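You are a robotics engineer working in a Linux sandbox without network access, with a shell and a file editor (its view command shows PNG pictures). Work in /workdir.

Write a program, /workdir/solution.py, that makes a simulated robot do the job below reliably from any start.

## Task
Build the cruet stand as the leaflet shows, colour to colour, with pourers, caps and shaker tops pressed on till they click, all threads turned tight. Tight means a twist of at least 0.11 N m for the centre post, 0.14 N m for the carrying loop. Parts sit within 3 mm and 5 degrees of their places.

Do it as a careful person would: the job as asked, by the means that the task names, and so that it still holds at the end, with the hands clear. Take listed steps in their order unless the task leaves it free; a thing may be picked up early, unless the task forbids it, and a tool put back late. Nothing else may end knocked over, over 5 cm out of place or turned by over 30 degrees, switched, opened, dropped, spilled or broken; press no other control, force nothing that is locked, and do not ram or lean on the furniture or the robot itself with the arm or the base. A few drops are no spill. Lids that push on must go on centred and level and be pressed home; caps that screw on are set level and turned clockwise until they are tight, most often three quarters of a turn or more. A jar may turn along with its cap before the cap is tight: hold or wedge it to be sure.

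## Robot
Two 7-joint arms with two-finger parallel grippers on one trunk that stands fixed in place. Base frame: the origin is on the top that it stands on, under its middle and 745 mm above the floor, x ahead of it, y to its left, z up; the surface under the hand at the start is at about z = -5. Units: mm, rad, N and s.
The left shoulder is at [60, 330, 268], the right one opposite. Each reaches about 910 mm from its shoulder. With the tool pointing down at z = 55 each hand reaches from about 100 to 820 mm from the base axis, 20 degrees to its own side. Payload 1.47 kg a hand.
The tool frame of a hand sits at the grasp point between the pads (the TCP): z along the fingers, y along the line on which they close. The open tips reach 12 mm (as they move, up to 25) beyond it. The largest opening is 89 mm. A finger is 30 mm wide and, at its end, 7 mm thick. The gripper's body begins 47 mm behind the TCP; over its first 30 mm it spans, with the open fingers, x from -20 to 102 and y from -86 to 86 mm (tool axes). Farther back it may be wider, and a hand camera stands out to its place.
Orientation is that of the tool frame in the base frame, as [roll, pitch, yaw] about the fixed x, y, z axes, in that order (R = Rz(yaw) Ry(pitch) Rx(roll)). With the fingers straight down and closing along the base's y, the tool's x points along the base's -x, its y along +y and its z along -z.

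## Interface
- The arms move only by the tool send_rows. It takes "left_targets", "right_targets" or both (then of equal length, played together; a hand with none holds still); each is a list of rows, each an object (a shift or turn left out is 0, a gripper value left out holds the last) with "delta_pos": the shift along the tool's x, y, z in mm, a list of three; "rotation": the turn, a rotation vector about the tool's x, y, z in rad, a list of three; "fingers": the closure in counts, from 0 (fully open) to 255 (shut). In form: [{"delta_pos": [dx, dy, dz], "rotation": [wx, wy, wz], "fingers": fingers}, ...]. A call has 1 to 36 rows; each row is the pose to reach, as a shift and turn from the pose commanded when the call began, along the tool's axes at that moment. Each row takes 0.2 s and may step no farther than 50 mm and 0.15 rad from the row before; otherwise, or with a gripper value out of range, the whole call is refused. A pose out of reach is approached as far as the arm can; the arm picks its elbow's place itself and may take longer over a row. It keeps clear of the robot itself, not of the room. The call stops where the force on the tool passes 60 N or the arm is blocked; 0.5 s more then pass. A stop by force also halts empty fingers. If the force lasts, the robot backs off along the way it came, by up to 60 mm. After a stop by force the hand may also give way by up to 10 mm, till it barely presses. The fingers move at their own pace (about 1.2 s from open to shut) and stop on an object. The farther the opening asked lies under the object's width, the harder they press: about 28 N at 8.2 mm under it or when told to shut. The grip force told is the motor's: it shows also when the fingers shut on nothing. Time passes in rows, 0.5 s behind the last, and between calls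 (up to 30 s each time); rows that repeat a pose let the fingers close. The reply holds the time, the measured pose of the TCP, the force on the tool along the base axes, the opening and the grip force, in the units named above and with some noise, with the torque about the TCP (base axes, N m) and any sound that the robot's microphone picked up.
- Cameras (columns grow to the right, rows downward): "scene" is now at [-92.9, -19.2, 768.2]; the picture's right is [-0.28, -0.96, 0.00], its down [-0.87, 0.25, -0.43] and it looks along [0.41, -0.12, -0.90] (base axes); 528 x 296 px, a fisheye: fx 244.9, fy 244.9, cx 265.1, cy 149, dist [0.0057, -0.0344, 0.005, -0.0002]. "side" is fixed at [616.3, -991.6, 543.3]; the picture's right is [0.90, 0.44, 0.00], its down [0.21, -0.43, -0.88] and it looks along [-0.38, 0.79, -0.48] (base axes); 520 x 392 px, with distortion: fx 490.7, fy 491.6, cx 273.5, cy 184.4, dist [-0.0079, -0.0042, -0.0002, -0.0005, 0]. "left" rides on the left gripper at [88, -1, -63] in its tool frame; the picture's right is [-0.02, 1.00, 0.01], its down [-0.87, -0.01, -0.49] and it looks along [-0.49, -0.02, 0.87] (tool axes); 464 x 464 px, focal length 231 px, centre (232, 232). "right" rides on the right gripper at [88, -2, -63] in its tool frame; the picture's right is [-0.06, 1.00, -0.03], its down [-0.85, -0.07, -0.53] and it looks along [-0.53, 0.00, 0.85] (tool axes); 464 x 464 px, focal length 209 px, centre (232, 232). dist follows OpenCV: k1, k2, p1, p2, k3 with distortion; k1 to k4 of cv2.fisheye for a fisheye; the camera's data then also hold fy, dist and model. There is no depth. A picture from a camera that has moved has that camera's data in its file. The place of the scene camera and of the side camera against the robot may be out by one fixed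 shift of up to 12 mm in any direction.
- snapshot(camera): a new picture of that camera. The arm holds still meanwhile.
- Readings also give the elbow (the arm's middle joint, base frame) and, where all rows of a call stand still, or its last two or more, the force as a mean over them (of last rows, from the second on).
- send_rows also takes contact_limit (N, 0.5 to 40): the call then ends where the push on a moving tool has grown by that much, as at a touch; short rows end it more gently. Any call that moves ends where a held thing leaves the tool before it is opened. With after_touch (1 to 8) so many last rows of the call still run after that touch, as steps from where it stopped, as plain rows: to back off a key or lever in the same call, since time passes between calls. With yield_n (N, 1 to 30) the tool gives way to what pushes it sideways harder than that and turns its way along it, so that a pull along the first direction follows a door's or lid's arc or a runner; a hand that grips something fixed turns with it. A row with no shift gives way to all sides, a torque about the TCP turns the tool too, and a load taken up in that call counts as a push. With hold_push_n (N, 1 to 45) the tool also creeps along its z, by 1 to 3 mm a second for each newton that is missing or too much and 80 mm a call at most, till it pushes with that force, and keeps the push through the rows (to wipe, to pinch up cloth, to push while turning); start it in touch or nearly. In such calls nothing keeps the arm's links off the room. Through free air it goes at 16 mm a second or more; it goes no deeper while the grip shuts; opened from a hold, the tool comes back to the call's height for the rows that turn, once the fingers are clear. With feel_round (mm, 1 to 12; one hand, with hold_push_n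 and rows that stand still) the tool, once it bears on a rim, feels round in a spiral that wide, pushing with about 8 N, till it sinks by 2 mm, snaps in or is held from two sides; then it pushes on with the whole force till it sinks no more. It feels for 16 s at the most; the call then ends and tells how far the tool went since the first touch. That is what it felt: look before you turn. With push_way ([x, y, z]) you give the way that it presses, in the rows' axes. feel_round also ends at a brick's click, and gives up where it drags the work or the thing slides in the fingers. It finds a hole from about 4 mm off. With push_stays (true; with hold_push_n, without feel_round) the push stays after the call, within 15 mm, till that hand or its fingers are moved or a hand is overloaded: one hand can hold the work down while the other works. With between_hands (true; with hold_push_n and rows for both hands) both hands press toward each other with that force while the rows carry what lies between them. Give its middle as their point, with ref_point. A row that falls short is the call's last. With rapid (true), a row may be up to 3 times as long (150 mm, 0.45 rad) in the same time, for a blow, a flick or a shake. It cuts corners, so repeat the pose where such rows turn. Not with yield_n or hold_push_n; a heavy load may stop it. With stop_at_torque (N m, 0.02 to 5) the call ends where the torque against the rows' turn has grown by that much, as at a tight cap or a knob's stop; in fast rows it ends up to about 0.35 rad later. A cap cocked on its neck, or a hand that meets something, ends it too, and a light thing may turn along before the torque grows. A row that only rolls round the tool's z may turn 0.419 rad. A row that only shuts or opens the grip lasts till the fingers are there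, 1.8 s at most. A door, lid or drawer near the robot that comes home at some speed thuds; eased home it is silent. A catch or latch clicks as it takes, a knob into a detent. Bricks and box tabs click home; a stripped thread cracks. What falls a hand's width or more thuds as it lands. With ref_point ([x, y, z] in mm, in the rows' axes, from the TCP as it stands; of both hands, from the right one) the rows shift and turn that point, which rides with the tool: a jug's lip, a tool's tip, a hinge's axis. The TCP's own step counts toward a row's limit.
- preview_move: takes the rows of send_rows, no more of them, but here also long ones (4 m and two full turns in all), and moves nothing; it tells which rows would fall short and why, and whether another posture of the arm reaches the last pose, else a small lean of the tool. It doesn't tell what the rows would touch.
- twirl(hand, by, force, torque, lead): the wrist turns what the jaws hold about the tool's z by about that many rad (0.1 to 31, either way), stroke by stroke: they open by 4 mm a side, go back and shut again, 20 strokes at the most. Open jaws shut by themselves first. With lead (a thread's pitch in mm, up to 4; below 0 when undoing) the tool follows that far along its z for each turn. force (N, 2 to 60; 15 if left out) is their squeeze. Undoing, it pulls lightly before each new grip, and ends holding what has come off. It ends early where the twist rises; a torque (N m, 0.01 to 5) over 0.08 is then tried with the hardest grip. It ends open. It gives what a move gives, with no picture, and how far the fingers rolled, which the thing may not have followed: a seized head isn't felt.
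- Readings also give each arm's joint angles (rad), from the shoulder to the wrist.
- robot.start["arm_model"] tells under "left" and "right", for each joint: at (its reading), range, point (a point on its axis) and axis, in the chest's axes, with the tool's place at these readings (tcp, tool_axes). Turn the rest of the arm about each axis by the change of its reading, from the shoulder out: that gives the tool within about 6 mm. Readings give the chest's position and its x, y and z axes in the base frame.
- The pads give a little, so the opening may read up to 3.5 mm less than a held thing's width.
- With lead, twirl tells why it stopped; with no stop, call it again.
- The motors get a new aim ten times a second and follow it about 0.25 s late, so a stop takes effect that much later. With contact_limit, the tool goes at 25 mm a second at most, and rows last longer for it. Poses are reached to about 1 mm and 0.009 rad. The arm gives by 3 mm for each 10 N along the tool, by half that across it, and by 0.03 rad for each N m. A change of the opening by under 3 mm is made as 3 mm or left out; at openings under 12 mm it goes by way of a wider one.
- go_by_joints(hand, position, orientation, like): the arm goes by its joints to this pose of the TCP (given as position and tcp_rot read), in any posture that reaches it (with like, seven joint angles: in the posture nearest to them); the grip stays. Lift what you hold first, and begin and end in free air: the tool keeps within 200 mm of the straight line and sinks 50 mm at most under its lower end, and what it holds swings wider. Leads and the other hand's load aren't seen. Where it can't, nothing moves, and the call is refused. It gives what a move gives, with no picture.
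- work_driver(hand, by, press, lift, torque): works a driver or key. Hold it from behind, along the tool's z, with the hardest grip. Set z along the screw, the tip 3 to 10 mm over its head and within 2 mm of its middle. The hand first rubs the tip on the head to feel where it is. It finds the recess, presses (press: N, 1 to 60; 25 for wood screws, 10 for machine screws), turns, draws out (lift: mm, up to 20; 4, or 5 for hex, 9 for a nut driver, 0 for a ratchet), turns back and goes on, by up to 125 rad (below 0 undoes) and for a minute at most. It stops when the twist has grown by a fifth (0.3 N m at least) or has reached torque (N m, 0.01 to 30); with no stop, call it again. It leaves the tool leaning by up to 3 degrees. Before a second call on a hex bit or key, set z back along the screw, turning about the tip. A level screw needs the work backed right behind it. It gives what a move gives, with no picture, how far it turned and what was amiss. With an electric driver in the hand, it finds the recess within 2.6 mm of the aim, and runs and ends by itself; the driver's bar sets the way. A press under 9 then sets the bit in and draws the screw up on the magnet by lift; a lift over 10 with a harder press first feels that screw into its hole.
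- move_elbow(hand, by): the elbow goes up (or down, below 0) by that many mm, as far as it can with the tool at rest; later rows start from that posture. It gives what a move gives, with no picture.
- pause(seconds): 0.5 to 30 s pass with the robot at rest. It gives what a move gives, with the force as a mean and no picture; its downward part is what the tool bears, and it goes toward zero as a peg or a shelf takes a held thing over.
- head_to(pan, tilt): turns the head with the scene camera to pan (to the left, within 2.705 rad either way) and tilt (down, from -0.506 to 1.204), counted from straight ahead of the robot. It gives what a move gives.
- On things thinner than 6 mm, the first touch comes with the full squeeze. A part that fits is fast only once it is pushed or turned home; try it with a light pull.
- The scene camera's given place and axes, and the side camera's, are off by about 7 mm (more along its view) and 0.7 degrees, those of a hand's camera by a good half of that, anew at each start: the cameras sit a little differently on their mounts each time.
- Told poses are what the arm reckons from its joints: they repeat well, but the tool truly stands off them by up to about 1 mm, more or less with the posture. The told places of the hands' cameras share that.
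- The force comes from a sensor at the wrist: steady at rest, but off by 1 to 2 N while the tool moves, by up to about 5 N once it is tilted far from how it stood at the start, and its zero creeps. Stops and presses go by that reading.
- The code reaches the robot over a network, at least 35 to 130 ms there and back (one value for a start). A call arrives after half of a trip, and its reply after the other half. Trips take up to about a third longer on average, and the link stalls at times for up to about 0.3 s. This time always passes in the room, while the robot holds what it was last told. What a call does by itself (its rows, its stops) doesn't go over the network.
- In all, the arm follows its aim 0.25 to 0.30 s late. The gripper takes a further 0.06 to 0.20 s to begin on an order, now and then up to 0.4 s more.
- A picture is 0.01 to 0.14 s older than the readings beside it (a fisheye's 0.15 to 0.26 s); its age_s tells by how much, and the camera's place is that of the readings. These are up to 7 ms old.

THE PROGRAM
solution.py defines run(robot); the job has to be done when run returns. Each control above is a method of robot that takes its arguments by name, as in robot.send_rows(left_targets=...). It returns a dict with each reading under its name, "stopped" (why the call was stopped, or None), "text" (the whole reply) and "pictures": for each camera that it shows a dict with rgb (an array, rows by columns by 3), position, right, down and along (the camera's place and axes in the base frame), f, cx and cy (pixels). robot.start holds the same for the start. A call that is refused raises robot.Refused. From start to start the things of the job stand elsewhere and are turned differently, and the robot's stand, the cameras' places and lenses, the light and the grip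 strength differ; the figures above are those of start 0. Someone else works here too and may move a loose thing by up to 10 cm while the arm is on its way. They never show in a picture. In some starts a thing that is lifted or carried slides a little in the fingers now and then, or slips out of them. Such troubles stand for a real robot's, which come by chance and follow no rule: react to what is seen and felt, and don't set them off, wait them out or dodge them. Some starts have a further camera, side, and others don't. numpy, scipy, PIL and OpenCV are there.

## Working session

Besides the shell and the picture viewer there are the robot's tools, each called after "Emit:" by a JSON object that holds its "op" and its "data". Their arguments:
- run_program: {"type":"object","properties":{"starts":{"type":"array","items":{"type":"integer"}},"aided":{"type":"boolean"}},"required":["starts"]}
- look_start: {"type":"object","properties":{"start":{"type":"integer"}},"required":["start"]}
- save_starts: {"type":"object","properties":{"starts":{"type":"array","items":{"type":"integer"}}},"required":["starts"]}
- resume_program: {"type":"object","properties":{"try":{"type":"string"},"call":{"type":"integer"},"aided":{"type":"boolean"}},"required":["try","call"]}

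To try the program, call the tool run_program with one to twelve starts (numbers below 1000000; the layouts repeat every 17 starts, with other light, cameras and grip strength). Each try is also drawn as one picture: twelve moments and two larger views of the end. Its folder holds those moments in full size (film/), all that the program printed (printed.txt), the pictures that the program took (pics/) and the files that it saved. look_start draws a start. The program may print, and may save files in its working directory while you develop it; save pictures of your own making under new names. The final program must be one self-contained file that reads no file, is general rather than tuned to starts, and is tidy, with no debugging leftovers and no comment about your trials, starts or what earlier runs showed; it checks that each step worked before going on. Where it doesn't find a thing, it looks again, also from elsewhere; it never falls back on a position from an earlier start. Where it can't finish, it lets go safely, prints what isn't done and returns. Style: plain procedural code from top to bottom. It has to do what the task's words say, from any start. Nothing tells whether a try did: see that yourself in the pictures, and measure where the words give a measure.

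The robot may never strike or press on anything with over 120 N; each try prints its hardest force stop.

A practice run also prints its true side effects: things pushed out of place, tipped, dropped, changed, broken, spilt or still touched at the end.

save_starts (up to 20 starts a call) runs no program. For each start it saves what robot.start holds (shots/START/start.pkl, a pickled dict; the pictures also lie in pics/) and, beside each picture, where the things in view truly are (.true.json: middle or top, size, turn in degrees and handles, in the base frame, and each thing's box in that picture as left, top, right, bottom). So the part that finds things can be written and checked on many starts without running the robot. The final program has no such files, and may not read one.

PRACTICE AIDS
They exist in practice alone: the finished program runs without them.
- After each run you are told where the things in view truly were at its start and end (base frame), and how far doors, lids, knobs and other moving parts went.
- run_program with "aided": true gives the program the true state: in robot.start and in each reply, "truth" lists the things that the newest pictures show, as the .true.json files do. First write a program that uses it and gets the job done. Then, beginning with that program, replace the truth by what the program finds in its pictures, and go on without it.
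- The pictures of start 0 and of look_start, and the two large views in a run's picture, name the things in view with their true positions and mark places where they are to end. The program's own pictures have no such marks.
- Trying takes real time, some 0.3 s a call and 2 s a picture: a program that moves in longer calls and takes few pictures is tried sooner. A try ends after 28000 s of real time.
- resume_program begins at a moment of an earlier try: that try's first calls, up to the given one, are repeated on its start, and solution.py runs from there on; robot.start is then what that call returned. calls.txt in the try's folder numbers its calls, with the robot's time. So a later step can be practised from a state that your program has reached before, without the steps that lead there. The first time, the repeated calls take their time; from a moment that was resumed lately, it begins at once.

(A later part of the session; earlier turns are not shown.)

```bash
cd /workdir; cat dev/p7_grip.py dev/p8_job.py
```

```text
# ---------------------------------------------------------------- planning a grip

# For each kind: the height at which it is taken, its width there, how far the tips go past that point,
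# and the tool's leans against its axis (degrees; below 0 the camera's side is lowered) with their costs.
SMALL_LEANS = {0: 0, -20: 0, -35: 0.5, -45: 0, -60: 0.7, -75: 2.5, 60: 2, 75: 2.5, 90: 4}
BOTTLE_LEANS = {-20: 0, -30: 0.3, -45: 1, -60: 3, 60: 3, 75: 4}
GRIPS = dict(post=(106, 12, 20, {0: 0, -45: 5, -60: 6}), plate=(2, 29.2, 6.5, {0: 0, -10: 3}),
             sleeve=(72, 23, 14, {0: 0, -20: 0.7, 20: 0.7, -45: 3, -60: 4}),
             loop=(11, 25, 3.5, {-45: 0.3, -52: 0, -60: 0, -68: 1.5, -76: 4}),
             cruet=(64, 39.4, 13, BOTTLE_LEANS), shaker=(57, 40, 12, BOTTLE_LEANS),
             pourer=(17, 24.6, 8, SMALL_LEANS), cap=(16, 19, 7, SMALL_LEANS), top=(7, 42.6, 6, {-15: 0, -20: 0.5, -27: 2}))


def way_back(kind):
    """How far the tool has to stand back from its grip to be clear of the part."""
    height, _, depth, _ = GRIPS[kind]
    return 35 if kind == 'loop' else max(35, KINDS[kind]['height'] - height + depth + 14)


def path_gaps(p, R, width, blocks):
    """The least free space of the fingers and of the rest of the hand on paths (paths x places) of the tool."""
    gap = tool_gaps(p.reshape(-1, 3), np.repeat(R, p.shape[1], 0), hand_balls(width), blocks).reshape(*p.shape[:2], -1).min(1)
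    return gap[:, :FINGER_BALLS].min(1), gap[:, FINGER_BALLS:].min(1)


def gap_cost(fingers, body):
    return np.where((fingers > 0.5) & (body > 3), 0.4 * np.maximum(6 - fingers, 0) + 0.2 * np.maximum(15 - body, 0), np.inf)


def reach_cost(hand, p, R, cost, most):
    """Adds the arm's cost to those of the cheapest paths; gives the postures at their starts, too."""
    q, total = np.zeros((len(p), 7)), np.full(len(p), np.inf)
    some = np.argsort(cost)[:min(most, np.isfinite(cost).sum())]
    if len(some):
        q[some], total[some] = find_postures(hand, p[some], np.repeat(R[some, None], p.shape[1], 1), obstacles())
    return q, total + cost


def ways_to_take(name, skew):
    """Grips that are free to take a part as it rests: paths of the tool (approach, grip, lifted), axes, openings, costs.

    skew turns the grips about the upright; a quarter turn takes a lying part by its ends."""
    kind, part, info = kind_of(name), W['parts'][name], KINDS[kind_of(name)]
    height, width, depth, leans = GRIPS[kind]
    frame, rows = part['R'], []
    if 'period' not in info:
        frame = turn(UP, bearing(frame[:, 2])) @ turn([0, 1, 0], np.arccos(np.clip(frame[2, 2], -1, 1)))
    if skew or frame[2, 2] < -0.7:
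        height = info['height'] / 2 if kind in SMALL else height
        width = np.cos(skew) * width + abs(np.sin(skew)) * (info['height'] if abs(skew) > 1 else 25)
    if frame[2, 2] < -0.7:
        leans = {-135: 1, 135: 0, 150: 0.5}
    for lean, cost in leans.items():
        for spin in np.arange(0, 6.28, info.get('period', np.pi / 12)):
            R = turn(UP, skew) @ frame @ tool_axes(spin, np.radians(lean))
            # The plate is taken through two neighbouring rings; upright, the hand has the hub on its camera's side.
            point = height * UP + (52 if lean else -52) * (kind == 'plate') * heading(spin)
            on_pad = [14 * R[2, 0] * R[2, 2] * (kind in SMALL or kind == 'loop'), 0, tip_reach(width) - depth]
            if R[2, 2] < -0.45 and abs(R[2, 1]) < 0.55:
                rows.append((part['p'] + frame @ point - R @ on_pad, R, cost + 6 * abs(R[2, 1]), lean))
    at, R, cost, lean = (np.array(column * 2) for column in zip(*rows))
    play = np.repeat([12.0, 7.0], len(rows))
    p = at[:, None] + np.stack([-way_back(kind) * R[:, :, 2], -12 * R[:, :, 2], 0 * at, 0 * at + 40 * UP], 1)
    for half in (play == 12, play == 7):
        low = half.copy()
        for _ in range(9):
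            low[low] = np.minimum(*(path_gaps(p[low, 2:3], R[low], width + extra, ground_blocks())[0] for extra in (0, play[half][0]))) < 1.5
            if not low.any():
                break
            p[low] += UP
        short = (p[half, 2, 2] - at[half, 2]) * -R[half, 2, 2] / max(depth, 6)
        fingers, body = path_gaps(p[half], R[half], width + play[half][0], standing_blocks([name]))
        body = np.minimum(body, path_gaps(p[half], R[half], width + play[half][0], obstacles([name]))[1])
        cost[half] += gap_cost(fingers, body) + np.where(low[half] | (short > 0.65), np.inf, 6 * short ** 2)
    return p, R, width + play, cost + 1.5 * (play == 7), lean


def grip_on(name, p, R):
    """How a part sits in the hand once the fingers shut on it in a pose: the pads square it and centre it."""
    kind, part = kind_of(name), W['parts'][name]
    axis = R.T @ part['R'][:, 2]
    by_ends = abs(axis[1]) > 0.8
    height, width = (KINDS[kind]['height'] / 2, KINDS[kind]['height']) if by_ends else GRIPS[kind][:2]
    axes = Rot.from_rotvec(np.cross(axis, unit(axis * ([0, 1, 0] if by_ends else [1, 0, 1])))).as_matrix() @ R.T @ part['R']
    return dict(name=name, p=((part['p'] - p) @ R + height * axis) * [1, 0, 1] - height * axes[:, 2], R=axes, width=width)


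def ways_to_put(hand, grip, goals, rise):
    """For goals (p, R) of a gripped part: the postures rise above them, and the costs."""
    R = np.array([goal_R @ grip['R'].T for _, goal_R in goals])
    at = np.array([goal_p for goal_p, _ in goals]) - R @ grip['p']
    p = np.stack([at + rise * UP, at + rise / 2 * UP, at, at - way_back(kind_of(grip['name'])) * R[:, :, 2]], 1)
    fingers, body = path_gaps(p, R, grip['width'] + 8, obstacles([grip['name']]))
    return reach_cost(hand, p, R, gap_cost(fingers, body), 24)


def plan_grip(name, hands, goals, rise, skews=(0,)):
    """The cheapest way to take a part such that the same hand can set it to one of the goals."""
    best = dict(hand=hands[0], cost=np.inf)
    for skew in skews:
        if best['cost'] < 7:
            break
        p, R, width, cost, lean = ways_to_take(name, skew)
        for hand in hands:
            q, total = reach_cost(hand, p, R, cost + 1.0 * (hand != hands[0]) + 2 * (skew != 0), 48)
            for k in sorted((np.argmin(np.where(lean == value, total, np.inf)) for value in set(lean[np.isfinite(total)])), key=total.item):
                if total[k] < best['cost']:
                    whole = total[k] + ways_to_put(hand, grip_on(name, p[k, 2], R[k]), goals, rise)[1].min()
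                    if whole < best['cost']:
                        best = dict(hand=hand, path=p[k], R=R[k], q=q[k], width=width[k], cost=whole)
                        best['note'] = (hand, int(lean[k]), round(skew, 1), round(float(cost[k]), 1), round(float(total[k]), 1), round(float(whole), 1))  # DEV
    log('grip', name, best.get('note'), best.get('q'))  # DEV
    return best


def spare_goals(name, goals, rise):
    """Poses in which a part rests on a free spot of the board, from where it is easily taken to the goals."""
    info, part, best = KINDS[kind_of(name)], W['parts'][name], (np.inf, None)
    tilt, height = info['rests'][0]
    places = on_board(grid([50, 0, BOARD_TOP + height], 130, 400, 25)).reshape(-1, 3)
    room = np.min([block_distance(b, places) + (60 if b['half'][2] < 14 and b['radius'] < 30 else 0)
                   for b in standing_blocks([name]) + ground_blocks()[2:]], axis=0)
    worth = np.minimum(room, 125) - 0.06 * np.linalg.norm(places - [400, 0, 0], axis=1)
    for _ in range(3):
        place = places[worth.argmax()]
        worth[np.linalg.norm(places - place, axis=1) < 90] = -np.inf
        hands = (nearer_hand(place), other_hand(nearer_hand(place)))
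        for yaw in bearing(W['arm'][hands[0]]['point'][0] - place) + np.array([0, 0.9, -0.9, 1.8, -1.8]):
            if best[0] > 5:
                R = turn(UP, yaw) @ turn([0, 1, 0], tilt)
                W['parts'][name] = dict(p=place - info['middle'] * R[:, 2], R=R)
                best = min(best, (plan_grip(name, hands, goals, rise)['cost'], W['parts'][name]), key=lambda b: b[0])
    W['parts'][name] = part
    return upright_goals(best[1]['p'] + 2 * UP, info.get('period', np.pi / 12), best[1]['R']) if best[1] else []


def upright_goals(p, period=np.pi / 12, R=np.eye(3)):
    return [(p, R @ turn(UP, yaw)) for yaw in np.arange(0, 6.28, period)]


# ---------------------------------------------------------------- measuring and taking

def fit_part(name, p, R, views):
    """Refines a part's pose. One that stands on a flat foot is kept upright."""
    kind = kind_of(name)
    tilt = 0.004 if abs(R[2, 2]) > 0.99 and kind not in ('plate', 'pourer') else 0.2
    grey = 0.3 if kind in SMALL and colour_of(name) != 'black' else 1.0
    return fit(KINDS[kind]['shape'], p, R, views, [8, 8, 0.6 + 20 * tilt, tilt, tilt, 0.3], grey)


def hole_shows(p, R, views):
    """How much plainer a dark hole shows at a cap's lower end than at its upper one."""
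    ring, total = np.array([R @ heading(a) for a in np.arange(12) * np.pi / 6]), 0
    for z, sign in ((0, 1), (KINDS['cap']['height'], -1)):
        end = p + z * R[:, 2]
        facing = [-sign * R[:, 2] @ unit(camera(view)[0] - end) for view in views]
        view = views[np.argmax(facing)]
        inner, outer = (np.median(sample(view['rgb'], project(view, end + r * ring)).max(1)) + 3 for r in (2, 6.3))
        total += sign * (np.log(outer / inner) if max(facing) > 0.35 else 0.2)
        log('   end', z, max(facing), inner, outer)  # DEV
    return total


def measure(hand, name):
    """Looks at a part from close by and corrects its pose. False if it isn't where it was."""
    kind, middle, axis = kind_of(name), middle_of(name), W['parts'][name]['R'][:, 2]
    distance = dict(plate=230, post=230, cruet=180, shaker=170, sleeve=160).get(kind, 150)
    ends = (1, -1) if kind == 'cap' and abs(axis[2]) < 0.7 else ()
    views = [look(hand, middle, distance, lambda way, R: 25 * (1 - way @ unit(end * axis + UP)), [name]) for end in ends]
    views = [view for view in views if view]
    views = look_round(hand, middle, distance, 2 + (kind == 'post') - len(views), [name], views=views)
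    if not views:
        return False
    score, p, R = search(name, grid(middle, 14, 14, 1.5).reshape(-1, 3), views, 1)[0]
    p, R, share = fit_part(name, p, R, views)
    if kind == 'cap' and hole_shows(p, R, views) < 0:
        p, R, share = fit_part(name, p + KINDS[kind]['height'] * R[:, 2], R * [1, -1, -1], views)
    log('measured', name, score, merit(name, p, R, views), share, p, R[:, 2], p + KINDS[kind]['middle'] * R[:, 2] - middle, [v['n'] for v in views])  # DEV
    if merit(name, p, R, views) < 0.3:
        return False
    W['parts'][name] = dict(p=p, R=R)
    return True


def find_again(name):
    """Looks for a part that isn't where it was: first round that place, then all over the table."""
    near = ground(middle_of(name)) if name in W['parts'] else None
    for wide in (False, True)[near is None:]:
        W['parts'].pop(name, None)
        W['unseen'] = [block(on_board(BOARD_TOP * UP) if wide else near, [0, 0, KINDS[kind_of(name)]['height']], 700 if wide else 125)]
        views = scan_table() if wide else look_round(nearer_hand(near), near, 230, 3, slant=0.35)
        places = free_places(table_places() if wide else grid(near, 135, 135, 3))
        for score, p, R in search(name, places, without(views, standing_blocks()), 6)[:4 if wide else 2]:
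            log('again', name, wide, score, p)  # DEV
            W['parts'][name], W['unseen'] = dict(p=p, R=R), []
            if score > (0.12 if wide else 0.2) and measure(nearer_hand(p), name):
                return True
    W['parts'].pop(name, None)
    return False


def holds(hand):
    return abs(opening(hand) + 1 - W['held'][hand]['width']) < 4.5


def take(name, plan):
    """Picks a part up as planned. False if it has gone, or if the grip fails."""
    hand, part, (above, _, at, lifted) = plan['hand'], W['parts'][name], plan['path']
    set_opening(hand, plan['width'])
    if not (park(other_hand(hand)) and travel(hand, plan['q'])):
        return False
    score = best_poses(name, grid(middle_of(name), 4, 4, 1).reshape(-1, 3), [part['R']], [snap(hand)], 1)[0][0]
    log('still there', name, score)  # DEV
    if score < 0.2:
        return False
    if feel_to(hand, at, plan['R'], 5) < 3:
        set_opening(hand, 0)
        W['held'][hand] = grip_on(name, *tool_pose(hand))
        if holds(hand):
            check_grip(hand)  # DEV
            slide(hand, lifted, step=20)
        if holds(hand):
            return True
        del W['held'][hand]
        set_opening(hand, plan['width'] + 6)
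    slide(hand, above, step=20)
    return False


def check_grip(hand):
    """Looks how the part sits in the fingers."""
    grip, view, (p, R) = W['held'][hand], snap(hand), tool_pose(hand)
    name, kind = grip['name'], kind_of(grip['name'])
    own = [dict(view, place=(view['place'] - p) @ R, axes=R.T @ view['axes'])]
    p1, R1, share = fit(KINDS[kind]['shape'], grip['p'], grip['R'], own, [3, 1, 3, 0.01, 0.1, 0.01])
    log('in hand', name, p1 - grip['p'], np.degrees(np.cross(grip['R'][:, 2], R1[:, 2])), share, merit(name, grip['p'], grip['R'], own), merit(name, p1, R1, own))  # DEV
    return view


def held_pose(hand):
    p, R = tool_pose(hand)
    return p + R @ W['held'][hand]['p'], R @ W['held'][hand]['R']


def bring(hand, goals, rise):
    """Carries the held part to rise above the best of the goals. Gives that goal, or None."""
    q, cost = ways_to_put(hand, W['held'][hand], goals, rise)
    for k in np.argsort(cost)[:4]:
        if np.isfinite(cost[k]) and travel(hand, q[k]):
            return goals[k]
    return None


def tool_for(hand, p, R):
    """The tool's pose that puts the held part in a pose."""
    axes = R @ W['held'][hand]['R'].T
    return p - axes @ W['held'][hand]['p'], axes


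def let_go(hand):
    """Opens the fingers a little and draws them off the part."""
    p, R = held_pose(hand)
    grip = W['held'].pop(hand)
    W['parts'][grip['name']] = dict(p=p, R=R)
    draw_off(hand, grip['width'] + 8, way_back(kind_of(grip['name'])))


def draw_off(hand, width, way):
    set_opening(hand, width)
    p, R = W['aim'][hand]
    slide(hand, p - way * R[:, 2], step=20)


# ---------------------------------------------------------------- the stand

# For each kind: the height of its seat over the wells' rims; and, over that seat, the height to which it is
# carried, the one at which it meets a rim if it is off centre, and the most at which it rests once it is in.
SEATS = dict(post=(-4.6, 30, 12, 5.5), plate=(30.2, 124, 108, 3), sleeve=(41.2, 112, 97, 3), loop=(128.5, 24, 10, 7.5),
             cruet=(-4.6, 115, 38, 2.5), shaker=(-4.6, 115, 38, 2.5), pourer=(87.4, 25, 10, 7.5), cap=(107.4, 32, 19, 14), top=(64.4, 45, 9, 7))


def carrier_of(name):
    """The bottle on which a small part belongs."""
    return colour_of(name) + (' shaker' if kind_of(name) == 'top' else ' cruet')


def seat_of(name):
    kind, (p, R) = kind_of(name), W['base']
    height = p[2] + SEATS[kind][0]
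    if kind in SMALL:
        bottle = W['parts'][carrier_of(name)]
        p = bottle['p'] + KINDS[kind_of(carrier_of(name))]['height'] * bottle['R'][:, 2]
    elif kind in BOTTLES:
        p = p + R @ WELLS[colour_of(name)]
    return np.r_[p[:2], height]


def refit(name, p, R, views, reach, twist=0.0):
    """Finds an upright thing again near a pose, at the same height: (merit, p, R)."""
    kind = kind_of(name)
    axes = [turn(UP, yaw) @ R for yaw in np.arange(-twist, twist + 0.01, 0.04)]
    _, p, R = best_poses(name, grid(p + KINDS[kind]['middle'] * R[:, 2], reach, reach, 1.5).reshape(-1, 3), axes, views, 1)[0]
    p, R, _ = fit(KINDS[kind]['shape'], p, R, views, [3, 3, 0.3, 1e-4, 1e-4, 0.1], 0.1 if name == 'base' else 1.0)
    return merit(name, p, R, views), p, R


def move_stand(before, after):
    """Lets the base and all that it bears follow one of its parts from one pose to another."""
    R = after[1] @ before[1].T
    shift = after[0] - R @ before[0]
    W['base'] = (R @ W['base'][0] + shift, R @ W['base'][1])
    for name in W['mounted']:
        W['parts'][name] = dict(p=R @ W['parts'][name]['p'] + shift, R=R @ W['parts'][name]['R'])


def find_stand(views):
    """Corrects the stand's pose, and the plate's turn on it."""
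    views = without(views, [b for name in W['mounted'] if name != 'plate' for b in part_blocks(name)])
    laden = any(kind_of(name) in BOTTLES for name in W['mounted'])
    if not laden:
        score, p, R = refit('base', *W['base'], views, 9, 0.4)
        log('base', score, p - W['base'][0], np.degrees(bearing(R[:, 0])))  # DEV
        if score > 0.2:
            move_stand(W['base'], (np.r_[p[:2], W['base'][0][2]], R))
    if 'plate' in W['mounted']:
        plate = W['parts']['plate']
        score, p, R = refit('plate', plate['p'], plate['R'], views, 6, 0.12 if laden else 0.52)
        log('plate', score, p - W['base'][0], np.degrees(bearing(R[:, 0])))  # DEV
        if score > 0.2:
            if laden:
                move_stand((plate['p'], plate['R']), (np.r_[p[:2], plate['p'][2]], R))
            W['parts']['plate'] = dict(p=p, R=R)


def inspect(hand, name):
    """Looks at the stand and tells whether a part sits in its place."""
    kind, part = kind_of(name), W['parts'][name]
    seat = seat_of(name)
    W['parts'][name] = dict(p=seat, R=turn(UP, bearing(part['R'][:, 0])))
    W['mounted'].append(name)
    set_opening(hand, 89)
    target = np.r_[seat[:2], W['base'][0][2] + min(SEATS[kind][0] + KINDS[kind]['middle'], 90)]
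    W['views'] = views = look_round(hand, target, 170 if kind in SMALL else 200, 2, W['mounted'])
    find_stand(views)
    part = W['parts'][name]
    p, R, _ = fit(KINDS[kind]['shape'], part['p'], part['R'], views, [3, 3, 3, 0.004, 0.004, 0.2])
    off = p - seat_of(name)
    log('INSPECT', name, merit(name, p, R, views), off, np.degrees(np.arccos(R[2, 2])), [v['n'] for v in views])  # DEV
    if merit(name, p, R, views) > 0.15 and np.linalg.norm(off) < 5:
        W['parts'][name] = dict(p=p, R=R)
        return True
    W['mounted'].remove(name)
    return False


# ---------------------------------------------------------------- setting, pressing and turning

POKES = [(0, 0), (1, 0), (-1, 0), (0, 1), (0, -1), (2, 0), (-2, 0), (1, 1), (-1, -1), (1, -1), (-1, 1), (3, 0), (-3, 0)]


def set_in(hand, p, R):
    """Lowers the held part onto its seat; where it meets a rim, it tries again a little to the side."""
    _, _, entry, rest = SEATS[kind_of(W['held'][hand]['name'])]
    at, axes = tool_for(hand, p, R)
    across = unit(axes[:, 1] * [1, 1, 0])
    for x, y in POKES:
        aim = at + 2.2 * (x * np.cross(across, UP) + y * across)
        slide(hand, aim + (entry + 5) * UP, axes, step=12)
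        height = feel_to(hand, aim - 5 * UP, axes, 4, 3.0) - 5
        log('poke', x, y, height)  # DEV
        if height < rest or not holds(hand):
            return holds(hand)
        slide(hand, aim + (entry + 5) * UP, axes, step=12)
    return False


def reach_for(hands, name, at, R, cost, width):
    """Brings an empty hand to 35 mm before the best of some tool poses at a part. Gives the hand and that pose."""
    p = np.stack([at - 35 * R[:, :, 2], at], 1)
    cost = cost + gap_cost(*path_gaps(p, R, width, obstacles([name])))
    cost[path_gaps(p, R, width, part_blocks(name))[1] < 3] = np.inf
    for hand in hands:
        q, total = reach_cost(hand, p, R, cost, 48)
        for k in np.argsort(total)[:min(3, np.isfinite(total).sum())]:
            set_opening(hand, width)
            if park(other_hand(hand)) and travel(hand, q[k]):
                return hand, at[k], R[k]
    return None, None, None


# For each small part: the height at which the finger tips press it, and their opening.
PRESSES = dict(pourer=(20, 12.5), cap=(23, 0), top=(13, 12.5))


def press(hand, name):
    """Presses a part down with the finger tips, harder and harder, till it clicks."""
    height, width = PRESSES[kind_of(name)]
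    tilts = np.repeat([0, -0.12, -0.25], 24)
    R = np.array([tool_axes(k * np.pi / 12, tilt) for k, tilt in enumerate(tilts)])
    at = seat_of(name) + height * UP - tip_reach(width) * R[:, :, 2]
    hand, at, R = reach_for((hand, other_hand(hand)), name, at, R, -12 * tilts, width)
    if not hand:
        return False
    slide(hand, at + (SEATS[kind_of(name)][3] + 8) * UP, R, step=12)
    short = feel_to(hand, at - 5 * UP, R, 4, 3.0)
    log('press touch', short - 5)  # DEV
    while not W['clicked'] and force(hand)[2] < 46 and W['aim'][hand][0][2] > at[2] - 22:
        slide(hand, W['aim'][hand][0] - 3 * UP, step=1.5)
    slide(hand, at + 40 * UP, R, step=15)
    return W['clicked']


def twist(hand, angle, step, **options):
    """Turns the tool clockwise about the upright through the TCP. True if the torque stopped it."""
    down, count = -W['aim'][hand][1][2], int(np.ceil(angle / step))
    rows = [dict(rotation=(down * angle * (k + 1) / count).tolist()) for k in range(count)]
    if 'hold_push_n' in options:
        options['push_way'] = down.tolist()
    reply = take_reply(hand, W['robot'].send_rows(**{hand + '_targets': rows}, **options), None)
    return 'torque' in (reply['stopped'] or '')


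def run_down(hand, width):
    """Spins a thread down from above in half turns, till it begins to bind. Ends with the fingers shut."""
    q, yaw = joints(hand), bearing(tool_pose(hand)[1][:, 0])
    for _ in range(12):
        back = q[6] + yaw - bearing(tool_pose(hand)[1][:, 0])
        set_opening(hand, width)
        if not swing_to(hand, np.r_[q[:6], (back + 2.95) % np.pi - 2.95]):
            break
        set_opening(hand, 0)
        if opening(hand) < 2:
            break
        if twist(hand, np.pi, 0.13, stop_at_torque=0.06):
            return True
    return False
```

```bash
cd /workdir; cat dev/e9.py dev/e10.py dev/devres.py dev/off.py dev/t3.py dev/ov.py dev/lq
```

```text
exec(open('/workdir/dev/devres.py').read())
def step(name):
    kind = kind_of(name); rise = SEATS[kind][1]
    goals = upright_goals(seat_of(name), np.pi / 3 if name == 'plate' else np.pi / 12, W['base'][1])
    first = nearer_hand(middle_of(name))
    plan = plan_grip(name, (first, other_hand(first)), goals, rise)
    hand = plan['hand'] if plan else first
    set_opening(hand, 89)
    assert measure(hand, name) or find_again(name)
    plan = plan_grip(name, (hand, other_hand(hand)), goals, rise); hand = plan['hand']
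    assert take(name, plan)
    goal = bring(hand, goals, rise)
    check_grip(hand); W['clicked'] = False
    assert set_in(hand, *goal)
    return hand
def run(robot):
    begin(robot); survey()
    hand = step('post')
    p, R = held_pose(hand); W['held'].pop(hand); W['parts']['post'] = dict(p=seat_of('post'), R=np.eye(3))
    assert run_down(hand, 30)
    draw_off(hand, 30, 70)
    R = np.array([tool_axes(k * np.pi / 12, tilt) for tilt in (-0.62, -0.7) for k in range(24)])
    hand, at, R = reach_for((hand, other_hand(hand)), 'post', seat_of('post') + 22 * UP - 16 * R[:, :, 2], R, np.zeros(48), 32)
    snap(hand); feel_to(hand, at, R, 5); set_opening(hand, 0); snap(hand)
    for k in range(6): twist(hand, 0.08, 0.02, hold_push_n=8, ref_point=[0, 0, 16])
    draw_off(hand, 32, 40)
    inspect(hand, 'post')
    for name in ('plate', 'sleeve'):
        hand = step(name); let_go(hand); inspect(hand, name)
    hand = step('loop'); snap(hand); let_go(hand); inspect(hand, 'loop')
exec(open('/workdir/dev/devres.py').read())
def step(name):
    kind = kind_of(name); rise = SEATS[kind][1]
    goals = upright_goals(seat_of(name), np.pi / 3 if name == 'plate' else np.pi / 12, W['base'][1])
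    first = nearer_hand(middle_of(name))
    plan = plan_grip(name, (first, other_hand(first)), goals, rise)
    hand = plan['hand'] if plan else first
    set_opening(hand, 89)
    assert measure(hand, name) or find_again(name)
    plan = plan_grip(name, (hand, other_hand(hand)), goals, rise); hand = plan['hand']
    assert take(name, plan)
    goal = bring(hand, goals, rise)
    check_grip(hand); W['clicked'] = False
    assert set_in(hand, *goal)
    return hand
def run(robot):
    resume(robot, '017_start0', 17)
    for name in PARTS[9:10]:
        hand = step(name); let_go(hand); inspect(hand, name)
    for name in ('red pourer', 'yellow pourer', 'yellow cap', 'green top'):
        hand = step(name); snap(hand); let_go(hand); press(hand, name); inspect(hand, name)
def resume(robot, d, n):
    f = open(f'/workdir/runs/{d}/views.pkl', 'rb')
    for i in range(n): m = _pickle.load(f)
    class R0: start = _pickle.load(open('/workdir/shots/%s/start.pkl' % d.split('start')[1].split('_')[0], 'rb'))
    begin(R0); W.update(m['state']); W['robot'] = robot
    if 'left_position' in robot.start: W['reply'] = robot.start
def inhand(hand, extra=()):
    name = W['held'][hand]['name']; v = snap(hand); p, R = held_pose(hand); tp, tR = tool_pose(hand)
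    for vs in [[v]] + ([[v] + list(extra)] if extra else []):
        p1, R1, sh = fit(KINDS[kind_of(name)]['shape'], p, R, vs, [2, 2, 2, .05, .05, .05])
        log('inhand', name, (p1 - p) @ tR, np.degrees(np.cross(R[:, 2], R1[:, 2]) @ tR), sh)
def hz(hand): return held_pose(hand)[0] - W['base'][0]
def still(hand, n, **o): return take_reply(hand, W['robot'].send_rows(**{hand + '_targets': [dict(delta_pos=[0, 0, 0])] * n}, **o), None)
def release(hand, p, R, back=60):
    name = W['held'].pop(hand)['name']; W['parts'][name] = dict(p=p, R=R)
    set_opening(hand, GRIPS[kind_of(name)][1] + 9)
    tp, tR = W['aim'][hand]; slide(hand, tp - back * tR[:, 2], step=20)
def roll(hand, angle, step, lead=1.0, **o):
    n = int(np.ceil(abs(angle) / step)); rows = [dict(rotation=[0, 0, angle * (i + 1) / n], delta_pos=[0, 0, lead * angle * (i + 1) / n / 6.283]) for i in range(n)]
    q0 = joints(hand)[6]; r = take_reply(hand, W['robot'].send_rows(**{hand + '_targets': rows}, **o), None); log('rolled', joints(hand)[6] - q0, 'J7', joints(hand)[6]); return r
def put(name, z, rise, period=np.pi/12, at=np.zeros(3), limit=4):
    B, BR = W['base']; goals = upright_goals(B + BR @ at + z * UP, period, BR)
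    hand = take(name, goals, rise)
    p, R = bring(hand, goals, rise)
    inhand(hand)
    move_held(hand, p - 4 * UP, R, step=3, contact_limit=limit); log('touch', held_pose(hand)[0] - p)
    snap(hand)
    return hand, p, R
def feel(hand, p, n=10, w=4):
    still(hand, 3, hold_push_n=n, feel_round=w, push_way=(-W['aim'][hand][1][2]).tolist()); log('felt', held_pose(hand)[0] - p)
def check(hand, name, p, R):
    set_opening(hand, 89)
    vs = look_round(hand, middle_of(name), 170, 2, [name], 0.9)
    p1, R1, sh = fit(KINDS[kind_of(name)]['shape'], p, R, vs, [5, 5, 5, .1, .1, .1]); log('check', name, p1 - p, np.degrees(Rot.from_matrix(R1 @ R.T).as_rotvec()), sh, [v['n'] for v in vs])
    b = fit(RIMS, *W['base'], vs, [5, 5, 1, 1e-4, 1e-4, .3], 0.1); log('base', b[0] - W['base'][0], np.degrees(bearing(b[1][:, 0])), b[2])
# offline harness: loads the program's parts and replays saved pictures
import pickle, glob, os, sys, time
os.chdir('/workdir/dev')
for _f in ['p1_head.py', 'p2_arm.py'] + sorted(glob.glob('p[3-9]*.py')):
    exec(compile(open(_f).read(), _f, 'exec'))
from truth import truth
np.set_printoptions(suppress=True, linewidth=220, precision=2)
def log(*a): print(*[round(float(x), 2) if isinstance(x, (float, np.floating)) else x for x in a])
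def log_reply(*a): pass
def keep(*a, **k): pass
class Fake:
    def snapshot(self, camera): return {'pictures': {camera: self.pic}}
def boot(s):
    r = Fake(); r.start = pickle.load(open(f'/workdir/shots/{s}/start.pkl', 'rb')); begin(r)
def old_view(f):
    p = pickle.load(open(f, 'rb')); W['robot'].pic = p; rep = dict(W['reply']); W['reply'] = rep
    for h in HANDS:
        if 'q' in p:
            tcp, axes = forward(h, p['q'][h])[:2]
            rep[h + '_joint angles'] = p['q'][h]; rep[h + '_position'] = tcp[0]; rep[h + '_tcp_rot'] = Rot.from_matrix(axes[0]).as_euler('xyz')
    h = p['cam']
    rep[h + '_position'] = p['tcp']; rep[h + '_tcp_rot'] = Rot.from_matrix(p['R']).as_euler('xyz'); rep[h + '_width'] = p.get('width', 88.8)
    return snap(h)
def tile(ims, out, cols):
    ims = list(ims); H = max(i.shape[0] for i in ims); Wd = max(i.shape[1] for i in ims)
    ims = [np.pad(i, ((0, H - i.shape[0]), (0, Wd - i.shape[1]), (0, 0))) for i in ims]
    while len(ims) % cols: ims.append(np.zeros_like(ims[0]))
    cv2.imwrite(out, np.vstack([np.hstack(ims[i:i + cols]) for i in range(0, len(ims), cols)]))
def u8(im, g=1.0): return np.ascontiguousarray(np.clip(im[..., ::-1] * g, 0, 255).astype(np.uint8))
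def overlay(shape, p, R, views, size=240, gain=1.4, margin=1.25):
    ims = []
    for v in views:
        X, T, outer = outline(shape, (camera(v)[0] - p) @ R); px = project(v, X @ R.T + p); c = (px.max(0) + px.min(0)) / 2
        s = size / max(30, np.ptp(px, axis=0).max() * margin)
        M = np.array([[s, 0, size / 2 - c[0] * s], [0, s, size / 2 - c[1] * s]])
        im = cv2.warpAffine(u8(v['rgb'], gain), M, (size, size), flags=cv2.INTER_CUBIC)
        for q, ou in zip(px * s + M[:, 2], outer): cv2.circle(im, tuple(np.round(q * 4).astype(int)), 3, (0, 255, 0) if ou else (255, 0, 255), -1, cv2.LINE_AA, 2)
        ims.append(np.ascontiguousarray(im[::-1, ::-1]))
    return ims
def cal0():
    W['mount']['right']=np.array([-0.84,2.08,1.18,.9,.16,.23])/[1,1,1,200,200,200];W['mount']['left']=np.array([-2.38,2.57,2.52,2.05,-1.01,-1.03])/[1,1,1,200,200,200]
    W['board']=(np.array([285.7,-157.2,19.9]),turn(UP,np.radians(3.5)))
TN={'post':'centre post','plate':'ring plate','sleeve':'wooden sleeve','loop':'carrying loop','black cruet':'soy cruet','blue cruet':'vinegar cruet','red cruet':'chilli cruet','yellow cruet':'sesame cruet','green shaker':'pepper shaker','orange shaker':'spice shaker'}
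def terr(T,name,p,R):
    t=T.get(TN.get(name,name.replace(' cap',' spout cap')))
    return np.nan if t is None else np.linalg.norm((p+KINDS[kind_of(name)]['height']/2*R[:,2]-t['centre'])[:2])
class Run:
    def __init__(self, d):
        self.d = d = d if '/' in d else sorted(glob.glob(f'/workdir/runs/{d}' if '_' in d else f'/workdir/runs/*_start{d}'))[-1]
        self.s = int(d.split('start')[-1].split('_')[0]); self.meta = [None]
        with open(d + '/views.pkl', 'rb') as f:
            while True:
                try: self.meta.append(pickle.load(f))
                except EOFError: break
        pics = sorted(glob.glob(d + '/pics/*_left.png') + glob.glob(d + '/pics/*_right.png'), key=lambda f: int(os.path.basename(f).split('_')[0]))
        self.pics = [None] + pics[-(len(self.meta) - 1):]
        boot(self.s if os.path.exists(f'/workdir/shots/{self.s}/start.pkl') else 0)
    def state(self, n):
        import copy
        W.update(copy.deepcopy(self.meta[n]['state']))
    def view(self, n):
        m = self.meta[n]; keepr = W['reply']; W['reply'] = m['state']['reply']
        W['robot'].pic = dict(m['picture'], rgb=cv2.imread(self.pics[n])[:, :, ::-1]); v = snap(m['hand']); W['reply'] = keepr; v['n'] = n
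        return v
    def views(self, ns): return [self.view(n) for n in ns]
from off import *
import off
off.log=lambda *a: None
def mount(name): W['parts'][name]=dict(p=seat_of(name),R=W['base'][1]); W['mounted'].append(name)
for d in sys.argv[1:]:
    r=Run(d); n=next(i for i in range(1,len(r.meta)) if len(r.meta[i]['state']['parts'])); r.state(n); W['unseen']=[]; W['mounted']=[]; choose_parks(W['base'][0][1]); out=[]; t0=time.time()
    for h in HANDS: W['reply'][h+'_joint angles']=W['park'][h]
    for name in PARTS:
        kind=kind_of(name); rise=SEATS[kind][1]; goals = upright_goals(seat_of(name), np.pi / 3 if name == 'plate' else np.pi / 12, W['base'][1])
        for flip in range(1+(kind=='cap')):
            if flip: P=W['parts'][name]; W['parts'][name]=dict(p=P['p']+23*P['R'][:,2],R=P['R']*[1,-1,-1])
            f=nearer_hand(middle_of(name)); hands=(f,other_hand(f))
            plan=plan_grip(name,hands,goals,rise); s=f"{plan['cost']:.0f}"
            if plan['cost']>10:
                sg=spare_goals(name,goals,rise); p2=plan_grip(name,hands,sg,30,(0,0.4,-0.4,np.pi/2,-np.pi/2) if kind in SMALL else (0,.4,-.4)) if sg else {}
                s=f"\n   {name} {middle_of(name).round()} {plan.get('note')} -> {p2.get('note')}\n"
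            out.append(s)
        mount(name)
    print(d,int(time.time()-t0),' '.join(out).replace('\n \n','\n'))
from off import *
# ov.py run cols scale n n n ... : pictures with the outlines of all known parts (state at that snap)
r=Run(sys.argv[1]); cols=int(sys.argv[2]); sc=float(sys.argv[3]); ims=[]
for a in sys.argv[4:]:
    n=int(a.rstrip('x')); r.state(n); v=r.view(n); im=cv2.resize(u8(255*(v['rgb']/255)**0.7),None,fx=sc,fy=sc,interpolation=cv2.INTER_CUBIC)
    things=[(RIMS,*W['base'])] if 'base' in W else []
    held={g['name']:h for h,g in W['held'].items()}
    for name,part in W['parts'].items(): things.append((KINDS[kind_of(name)]['shape'],)+(held_pose(held[name]) if name in held else (part['p'],part['R'])))
    for shape,p,R in things if not a.endswith('x') else []:
        if (p-camera(v)[0])@camera(v)[1][:,2]<20: continue
        X,T,o=outline(shape,(camera(v)[0]-p)@R)
        for q in (project(v,X@R.T+p)+0.5)*sc-0.5:
            if abs(q).max()<3000: cv2.circle(im,tuple(np.round(q*4).astype(int)),1,(0,255,0),-1,cv2.LINE_8,2)
    im=np.ascontiguousarray(im[::-1,::-1]); cv2.putText(im,str(n),(4,14),0,0.5,(0,255,255),1); ims.append(im)
tile(ims,'/tmp/m.png',cols)
#!/bin/bash
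# lq [dir]: log without plain moves
/workdir/dev/lg $1 | grep -v "found\|snap\|^[0-9]* grip" | grep -v ' \. .*F \[-\?[01][^ ]* -\?[01][^ ]* -\?[01]\.[^ ]*\].*[0-9]$' | cut -c1-170
```

```bash
cd /workdir; grep -n "twist\|T \[" runs/015_start0/log.txt | sed -n 1,400p | awk -F'T ' '{print}' | grep -n "" | sed -n 38,75p | cut -c1-200; echo; grep -n "torque\|heard" runs/016_start0/log.txt | cut -c1-220 | head
```

```text
38:96:[112.4 105]    . right [318.   -8.1 114.2] e [ 0.09  0.02 -0.37] F [ 0.2  0.3 -0.1] T [-0.04  0.03  0.  ] w 23.6 0.0
39:97:[113.8 106]    . right [318.   -8.  114.3] e [ 0.09  0.12 -0.27] F [0.2 0.6 0.1] T [-0.07  0.02  0.  ] w 11.5 27.6
40:100:[115.1 108]    . right [317.2  -8.4 154.4] e [-0.71 -0.28 -0.17] F [ 0.4  0.3 -0.6] T [-0.05  0.07  0.  ] w 11.5 27.8
41:101:[116.2 110]    . right [317.2  -8.3 224.4] e [-0.03  0.2   0.52] F [ 0.   0.3 -0.3] T [-0.03 -0.01  0.  ] w 11.5 27.9
42:102:[117.6 111]    . right [ 286.  -157.6  156.5] e [ 0.17 -0.26  0.18] F [ 0.5  0.5 -0.7] T [-0.07  0.07  0.  ] w 11.5 27.4
43:105:[118.7 113]    . right [ 285.7 -157.3  143.2] e [-0.13  0.04 -0.12] F [ 0.4 -0.1 -0.4] T [ 0.03  0.08 -0.01] w 11.5 28.2
44:106:[120.7 115]    . right [ 285.8 -157.5  129.3] e [-0.03 -0.16  7.98] F [0.1 0.  0.1] T [0.01 0.02 0.  ] w 11.5 27.7 stopped in row 7 (right hand): the force on the tool changed by as much as was
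45:107:[121.7 116]    . right [ 285.8 -157.5  129.3] e [-0.03 -0.16  7.98] F [ 0.1 -0.1 -0.1] T [0.01 0.04 0.  ] w 11.5 28.3 stopped in row 2 (right hand): the force on the tool changed by as much as 
46:108:[122.7 118]    . right [ 285.8 -157.5  129.3] e [-0.03 -0.16  7.98] F [ 0.3 -0.1  0.3] T [0.   0.07 0.  ] w 11.5 27.9 stopped in row 2 (right hand): the force on the tool changed by as much as 
47:109:[123.7 119]    . right [ 285.8 -157.5  129.3] e [-0.03 -0.16  7.98] F [-0.2  0.3  0.3] T [-0.05 -0.01  0.  ] w 11.5 27.3 stopped in row 2 (right hand): the force on the tool changed by as much 
48:110:[124.7 120]    . right [ 285.8 -157.5  129.3] e [-0.03 -0.16  7.98] F [0.1 0.2 0.2] T [-0.03  0.05  0.  ] w 11.5 28.2 stopped in row 2 (right hand): the force on the tool changed by as much as 
49:112:[125.9 121]    . right [ 285.8 -157.5  129.2] e [ 0.   0.  -0.1] F [ 0.2  0.3 -0.3] T [-0.04  0.05  0.  ] w 29.5 0.1
50:113:[130.2 124]    . right [ 285.7 -157.5  128.9] e [ 0.02  0.07 -0.43] F [ 0.4 -0.1 -0.2] T [0.02 0.07 0.01] w 29.5 0.1
51:114:[131.6 126]    . right [ 285.6 -157.7  128.7] e [-0.08 -0.13 -0.63] F [ 0.6  0.6 -0.4] T [0.   0.06 0.  ] w 11.5 27.8
52:115:[136.0 132]    . right [ 285.9 -157.9  128.3] e None F [ 1.4  0.9 -2.7] T [ 0.02  0.04 -0.02] w 11.5 27.8
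53:116:[138.0 133]    . right [ 285.8 -158.   129. ] e [-0.1 -0.1  0.7] F [-0.2 -0.1 -0.1] T [ 0.01 -0.02  0.  ] w 29.5 0.1
54:117:[141.9 136]    . right [ 285.8 -157.9  129.1] e [ 0.12 -0.33 -0.23] F [0.2 0.1 0.4] T [0.   0.03 0.  ] w 29.5 0.1
55:118:[143.3 137]    . right [ 285.8 -157.8  129.1] e [ 0.12 -0.23 -0.23] F [0.4 0.3 0.4] T [0.03 0.04 0.01] w 11.5 28.1
56:119:[147.3 143]    . right [ 285.6 -157.9  128.6] e None F [ 1.1  0.8 -0.2] T [ 0.03 -0.02  0.  ] w 11.5 28.0
57:120:[149.3 145]    . right [ 285.5 -157.6  129.2] e [-0.1  0.3  0.6] F [ 0.1 -0.1 -0.4] T [0.03 0.02 0.  ] w 29.5 0.0
58:121:[153.2 147]    . right [ 285.7 -157.3  129.3] e [ 0.02  0.27 -0.03] F [-0.1  0.2 -0.2] T [-0.01  0.    0.  ] w 29.5 0.0
59:122:[154.6 149]    . right [ 285.7 -157.5  129.1] e [ 0.02  0.07 -0.23] F [-0.1 -0.3  0. ] T [-0.02  0.04  0.  ] w 11.5 28.0
60:123:[159.0 155]    . right [ 285.3 -157.5  128.7] e None F [ 0.7  0.7 -0.4] T [-0.02  0.03 -0.01] w 11.5 28.0
61:124:[161.0 157]    . right [ 285.4 -157.5  129.3] e [0.1 0.  0.6] F [ 0.2  0.2 -0.2] T [-0.01  0.04  0.  ] w 29.5 0.1
62:125:[164.9 159]    . right [ 285.8 -157.3  128.8] e [ 0.12  0.27 -0.53] F [ 0.3  0.1 -0.1] T [0.   0.06 0.  ] w 29.5 0.1
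63:126:[166.3 160]    . right [ 285.7 -157.4  128.7] e [ 0.02  0.17 -0.63] F [ 0.  -1.2 -0.3] T [ 0.04  0.06 -0.01] w 11.5 28.0
64:127:[171.1 168]    . right [ 285.3 -157.6  128.4] e None F [ 1.1  1.3 -0.3] T [-0.01  0.01 -0.02] w 11.5 28.0
65:128:[173.1 170]    . right [ 285.4 -157.7  129.1] e [ 0.1 -0.1  0.7] F [0.1 0.  0.3] T [0.02 0.03 0.  ] w 29.5 0.0
66:129:[177.0 172]    . right [ 285.9 -157.9  128.9] e [ 0.22 -0.33 -0.43] F [0.2 0.1 0.1] T [-0.02  0.04  0.  ] w 29.5 0.1
67:130:[178.4 174]    . right [ 285.8 -157.8  129. ] e [ 0.12 -0.23 -0.33] F [0.5 0.4 0.3] T [ 0.    0.05 -0.01] w 11.5 28.2
68:131:[183.6 182]    . right [ 285.3 -157.6  128.6] e None F [-1.6  2.  -0.1] T [0.04 0.05 0.01] w 11.5 27.9
69:132:[185.6 184]    . right [ 285.4 -157.6  129.2] e [0.1 0.  0.6] F [0.3 0.1 0.1] T [-0.01  0.05  0.  ] w 29.5 0.1
70:133:[189.5 186]    . right [ 285.8 -157.2  129.6] e [0.12 0.37 0.27] F [0.4 0.2 0. ] T [-0.02  0.06  0.  ] w 29.5 0.0
71:134:[190.9 188]    . right [ 285.6 -157.5  129.4] e [-0.08  0.07  0.07] F [ 0.1 -0.6  0. ] T [-0.01  0.07 -0.01] w 11.5 27.8
72:135:[194.7 194]    . right [ 285.8 -157.5  129.3] e None F [ 0.2 -0.2  0.1] T [-0.04 -0.01 -0.09] w 11.5 28.1 stopped in row 13 (right hand): the torque grew by the amount asked; the commanded pose
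73:136:[195.9 196]    . right [ 285.7 -157.5  129.2] e [-0.1  0.  -0.1] F [0.2 0.2 0.1] T [-0.03  0.04 -0.01] w 29.5 0.2
74:137:[197.3 197]    . right [ 285.4 -158.   198.5] e [-0.36 -0.4  -0.8 ] F [0.4 0.2 0.1] T [-0.02  0.08 -0.01] w 29.5 0.2
75:138:[198.7 198]    . right [ 285.3 -158.   198.6] e [-0.46 -0.4  -0.7 ] F [0.5 0.4 0.1] T [-0.04  0.09 -0.01] w 32.8 0.0

59:[538.2 545]    . right [ 286.3 -159.   202.2] e None F [ 0.1 -0.5  0.1] T [0.07 0.09 0.02] w 6.8 27.9 stopped in row 25 (right hand): the torque grew by the amount asked; the commanded pose is now the measured one
```

```bash
cd /workdir; sed -n 139,156p runs/015_start0/log.txt | cut -c1-150; echo; sed -n 56,72p runs/016_start0/log.txt | cut -c1-150; grep -n "run_down\|twist\|reach_for" runs/016_start0/*.py 2>/dev/null | tail -4; sed -n 56,72p runs/016_start0/calls.txt | cut -c1-100 | head -3
```

```text
[201.2 199]    . right [426.9 -51.  496.2] e [ 0.43 -0.23 -0.72] F [-0.3 -0.3  0.1] T [ 0.04 -0.01 -0.01] w 32.8 0.0
[203.5 201]    . right [ 312.2 -172.    79.6] e [0.73 0.14 0.42] F [0.4 0.4 0.1] T [-0.03  0.05  0.04] w 32.8 0.1
[203.5 201]    snap 31 right
[206.4 203]    . right [ 294.6 -161.9   50.9] e [0.74 0.07 0.21] F [0.7 0.8 0.5] T [-0.1   0.05  0.1 ] w 32.8 0.0
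[208.2 205]    . right [ 294.  -162.8   51. ] e [ 0.14 -0.83  0.31] F [-0.6 -1.9  0.5] T [-0.09  0.02  0.04] w 18.0 28.1
[208.2 206]    snap 32 right
[209.7 208]    . right [ 293.9 -163.2   51.1] e None F [-2.1 -0.3  6.5] T [-0.1   0.06  0.16] w 18.0 27.9
[211.1 210]    . right [ 293.9 -164.2   50.8] e None F [-2.1 -4.7 10.1] T [-0.12  0.12  0.27] w 18.0 28.2
[212.5 212]    . right [ 293.7 -165.    50.9] e None F [-1.  -4.3  6.5] T [-0.06  0.1   0.25] w 18.0 27.6
[213.9 214]    . right [ 293.2 -165.4   50.6] e None F [-1.3 -4.3  7.1] T [-0.11  0.04  0.33] w 17.6 27.8
[215.3 216]    . right [ 292.7 -166.3   50.5] e None F [-1.9 -4.7  9.3] T [-0.09  0.07  0.37] w 17.6 27.8
[216.7 218]    . right [ 292.3 -166.8   50.7] e None F [ 1.1 -4.4  5. ] T [-0.09  0.08  0.32] w 18.0 28.3
[218.3 219]    . right [ 292.3 -166.8   50.6] e [ 0.   0.  -0.1] F [0.3 0.7 0.1] T [-0.07  0.05  0.05] w 31.7 0.0
[219.5 220]    . right [ 303.7 -185.4   81.1] e [-1.13  0.82 -2.25] F [0.1 0.7 0.3] T [-0.1   0.01  0.04] w 31.7 0.0
[221.1 221]    . right [ 303.8 -185.3   81. ] e [ 0.1  0.1 -0.1] F [0.1 0.7 0.3] T [-0.1   0.    0.03] w 88.7 0.0
[222.4 222]    . right [ 307.8 -169.6  170.1] e [0.7  0.01 0.47] F [ 0.   0.5 -0.1] T [-0.05  0.02  0.02] w 88.7 0.0
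[222.4 223]    snap 33 right
[224.5 224]    . right [ 298.4 -136.1  170.1] e [ 0.3  -0.06  0.47] F [0.4 0.1 0.5] T [ 0.02  0.05 -0.02] w 88.7 0.0

[524.3 521]    . right [ 286.2 -158.7  202.9] e [0.2 0.6 0.8] F [ 0.  -0.4  0.3] T [0.07 0.01 0.  ] w 52.0 0.1
[528.1 523]    . right [ 286.5 -158.9  202.8] e [-0.01 -0.18 -0.25] F [ 0.1 -0.2  0.3] T [ 0.04  0.03 -0.02] w 52.0 0.0
[529.8 525]    . right [ 286.5 -159.   202.6] e [-0.01 -0.28 -0.45] F [ 0.1 -0.3  0.4] T [ 0.04  0.03 -0.01] w 6.8 27.9
[538.2 545]    . right [ 286.3 -159.   202.2] e None F [ 0.1 -0.5  0.1] T [0.07 0.09 0.02] w 6.8 27.9 stopped in row 25 (right hand): the torque grew 
[538.2 546]    snap 4 right
[539.3 548]    . right [ 286.6 -158.7  202.2] e None F [-5.5 -4.5 13.4] T [-0.04  0.23  0.08] w 6.8 28.3
[540.3 551]    . right [ 286.7 -158.7  202.2] e None F [-3.9 -3.3  9.7] T [-0.09  0.17  0.08] w 6.8 28.1
[541.3 553]    . right [ 286.7 -158.6  202.2] e None F [-3.7 -3.1  9.5] T [-0.13  0.15  0.11] w 6.8 27.8
[542.3 555]    . right [ 286.8 -158.6  202.2] e None F [-3.2 -2.7  9.5] T [-0.1   0.17  0.13] w 6.8 28.0
[543.3 558]    . right [ 286.8 -158.6  202.2] e None F [-4.1 -3.  10.9] T [-0.1   0.16  0.18] w 6.8 27.9
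[544.3 561]    . right [ 286.8 -158.5  202.2] e None F [-3.6 -3.7 11.6] T [-0.1   0.22  0.19] w 6.8 27.8
[545.3 565]    . right [ 286.8 -158.6  202.2] e None F [-3.2 -1.5 10.5] T [-0.08  0.16  0.23] w 6.8 28.0
[546.3 568]    . right [ 286.7 -158.5  202.2] e None F [-1.4 -2.1 10.2] T [-0.04  0.14  0.3 ] w 6.8 27.6
[547.3 572]    . right [ 286.7 -158.5  202.2] e None F [-1.  -2.   9.8] T [-0.04  0.21  0.33] w 6.8 27.8
[548.9 575]    . right [ 286.8 -158.5  202.2] e [0.1 0.  0. ] F [ 0.4 -0.1  0.4] T [0.02 0.06 0.  ] w 30.1 0.1
[550.1 576]    . right [ 286.  -159.2  242.6] e [-0.43 -0.63 -4.6 ] F [-0.2 -0.4  0.3] T [ 0.06 -0.02  0.  ] w 30.1 0.1
[551.9 577]    . right [ 286.1 -159.1  242.5] e [ 0.1  0.1 -0.1] F [-0.2 -0.4  0.3] T [ 0.07 -0.02  0.  ] w 88.4 0.0
1387:        if twist(hand, np.pi, 0.13, stop_at_torque=0.06):
1412:    hand, at, R = reach_for((hand, other_hand(hand)), 'loop', part['p'] + (25 + tip_reach(6)) * UP - 0 * R[:, :, 2], R, np.zeros(2), 52)
1414:    run_down(hand, 52); snap(hand)
1416:        twist(hand, 0.05, 0.025, hold_push_n=10)
56 98.9 s go_by_joints
57 98.9 s snapshot
58 101.6 s go_by_joints
```

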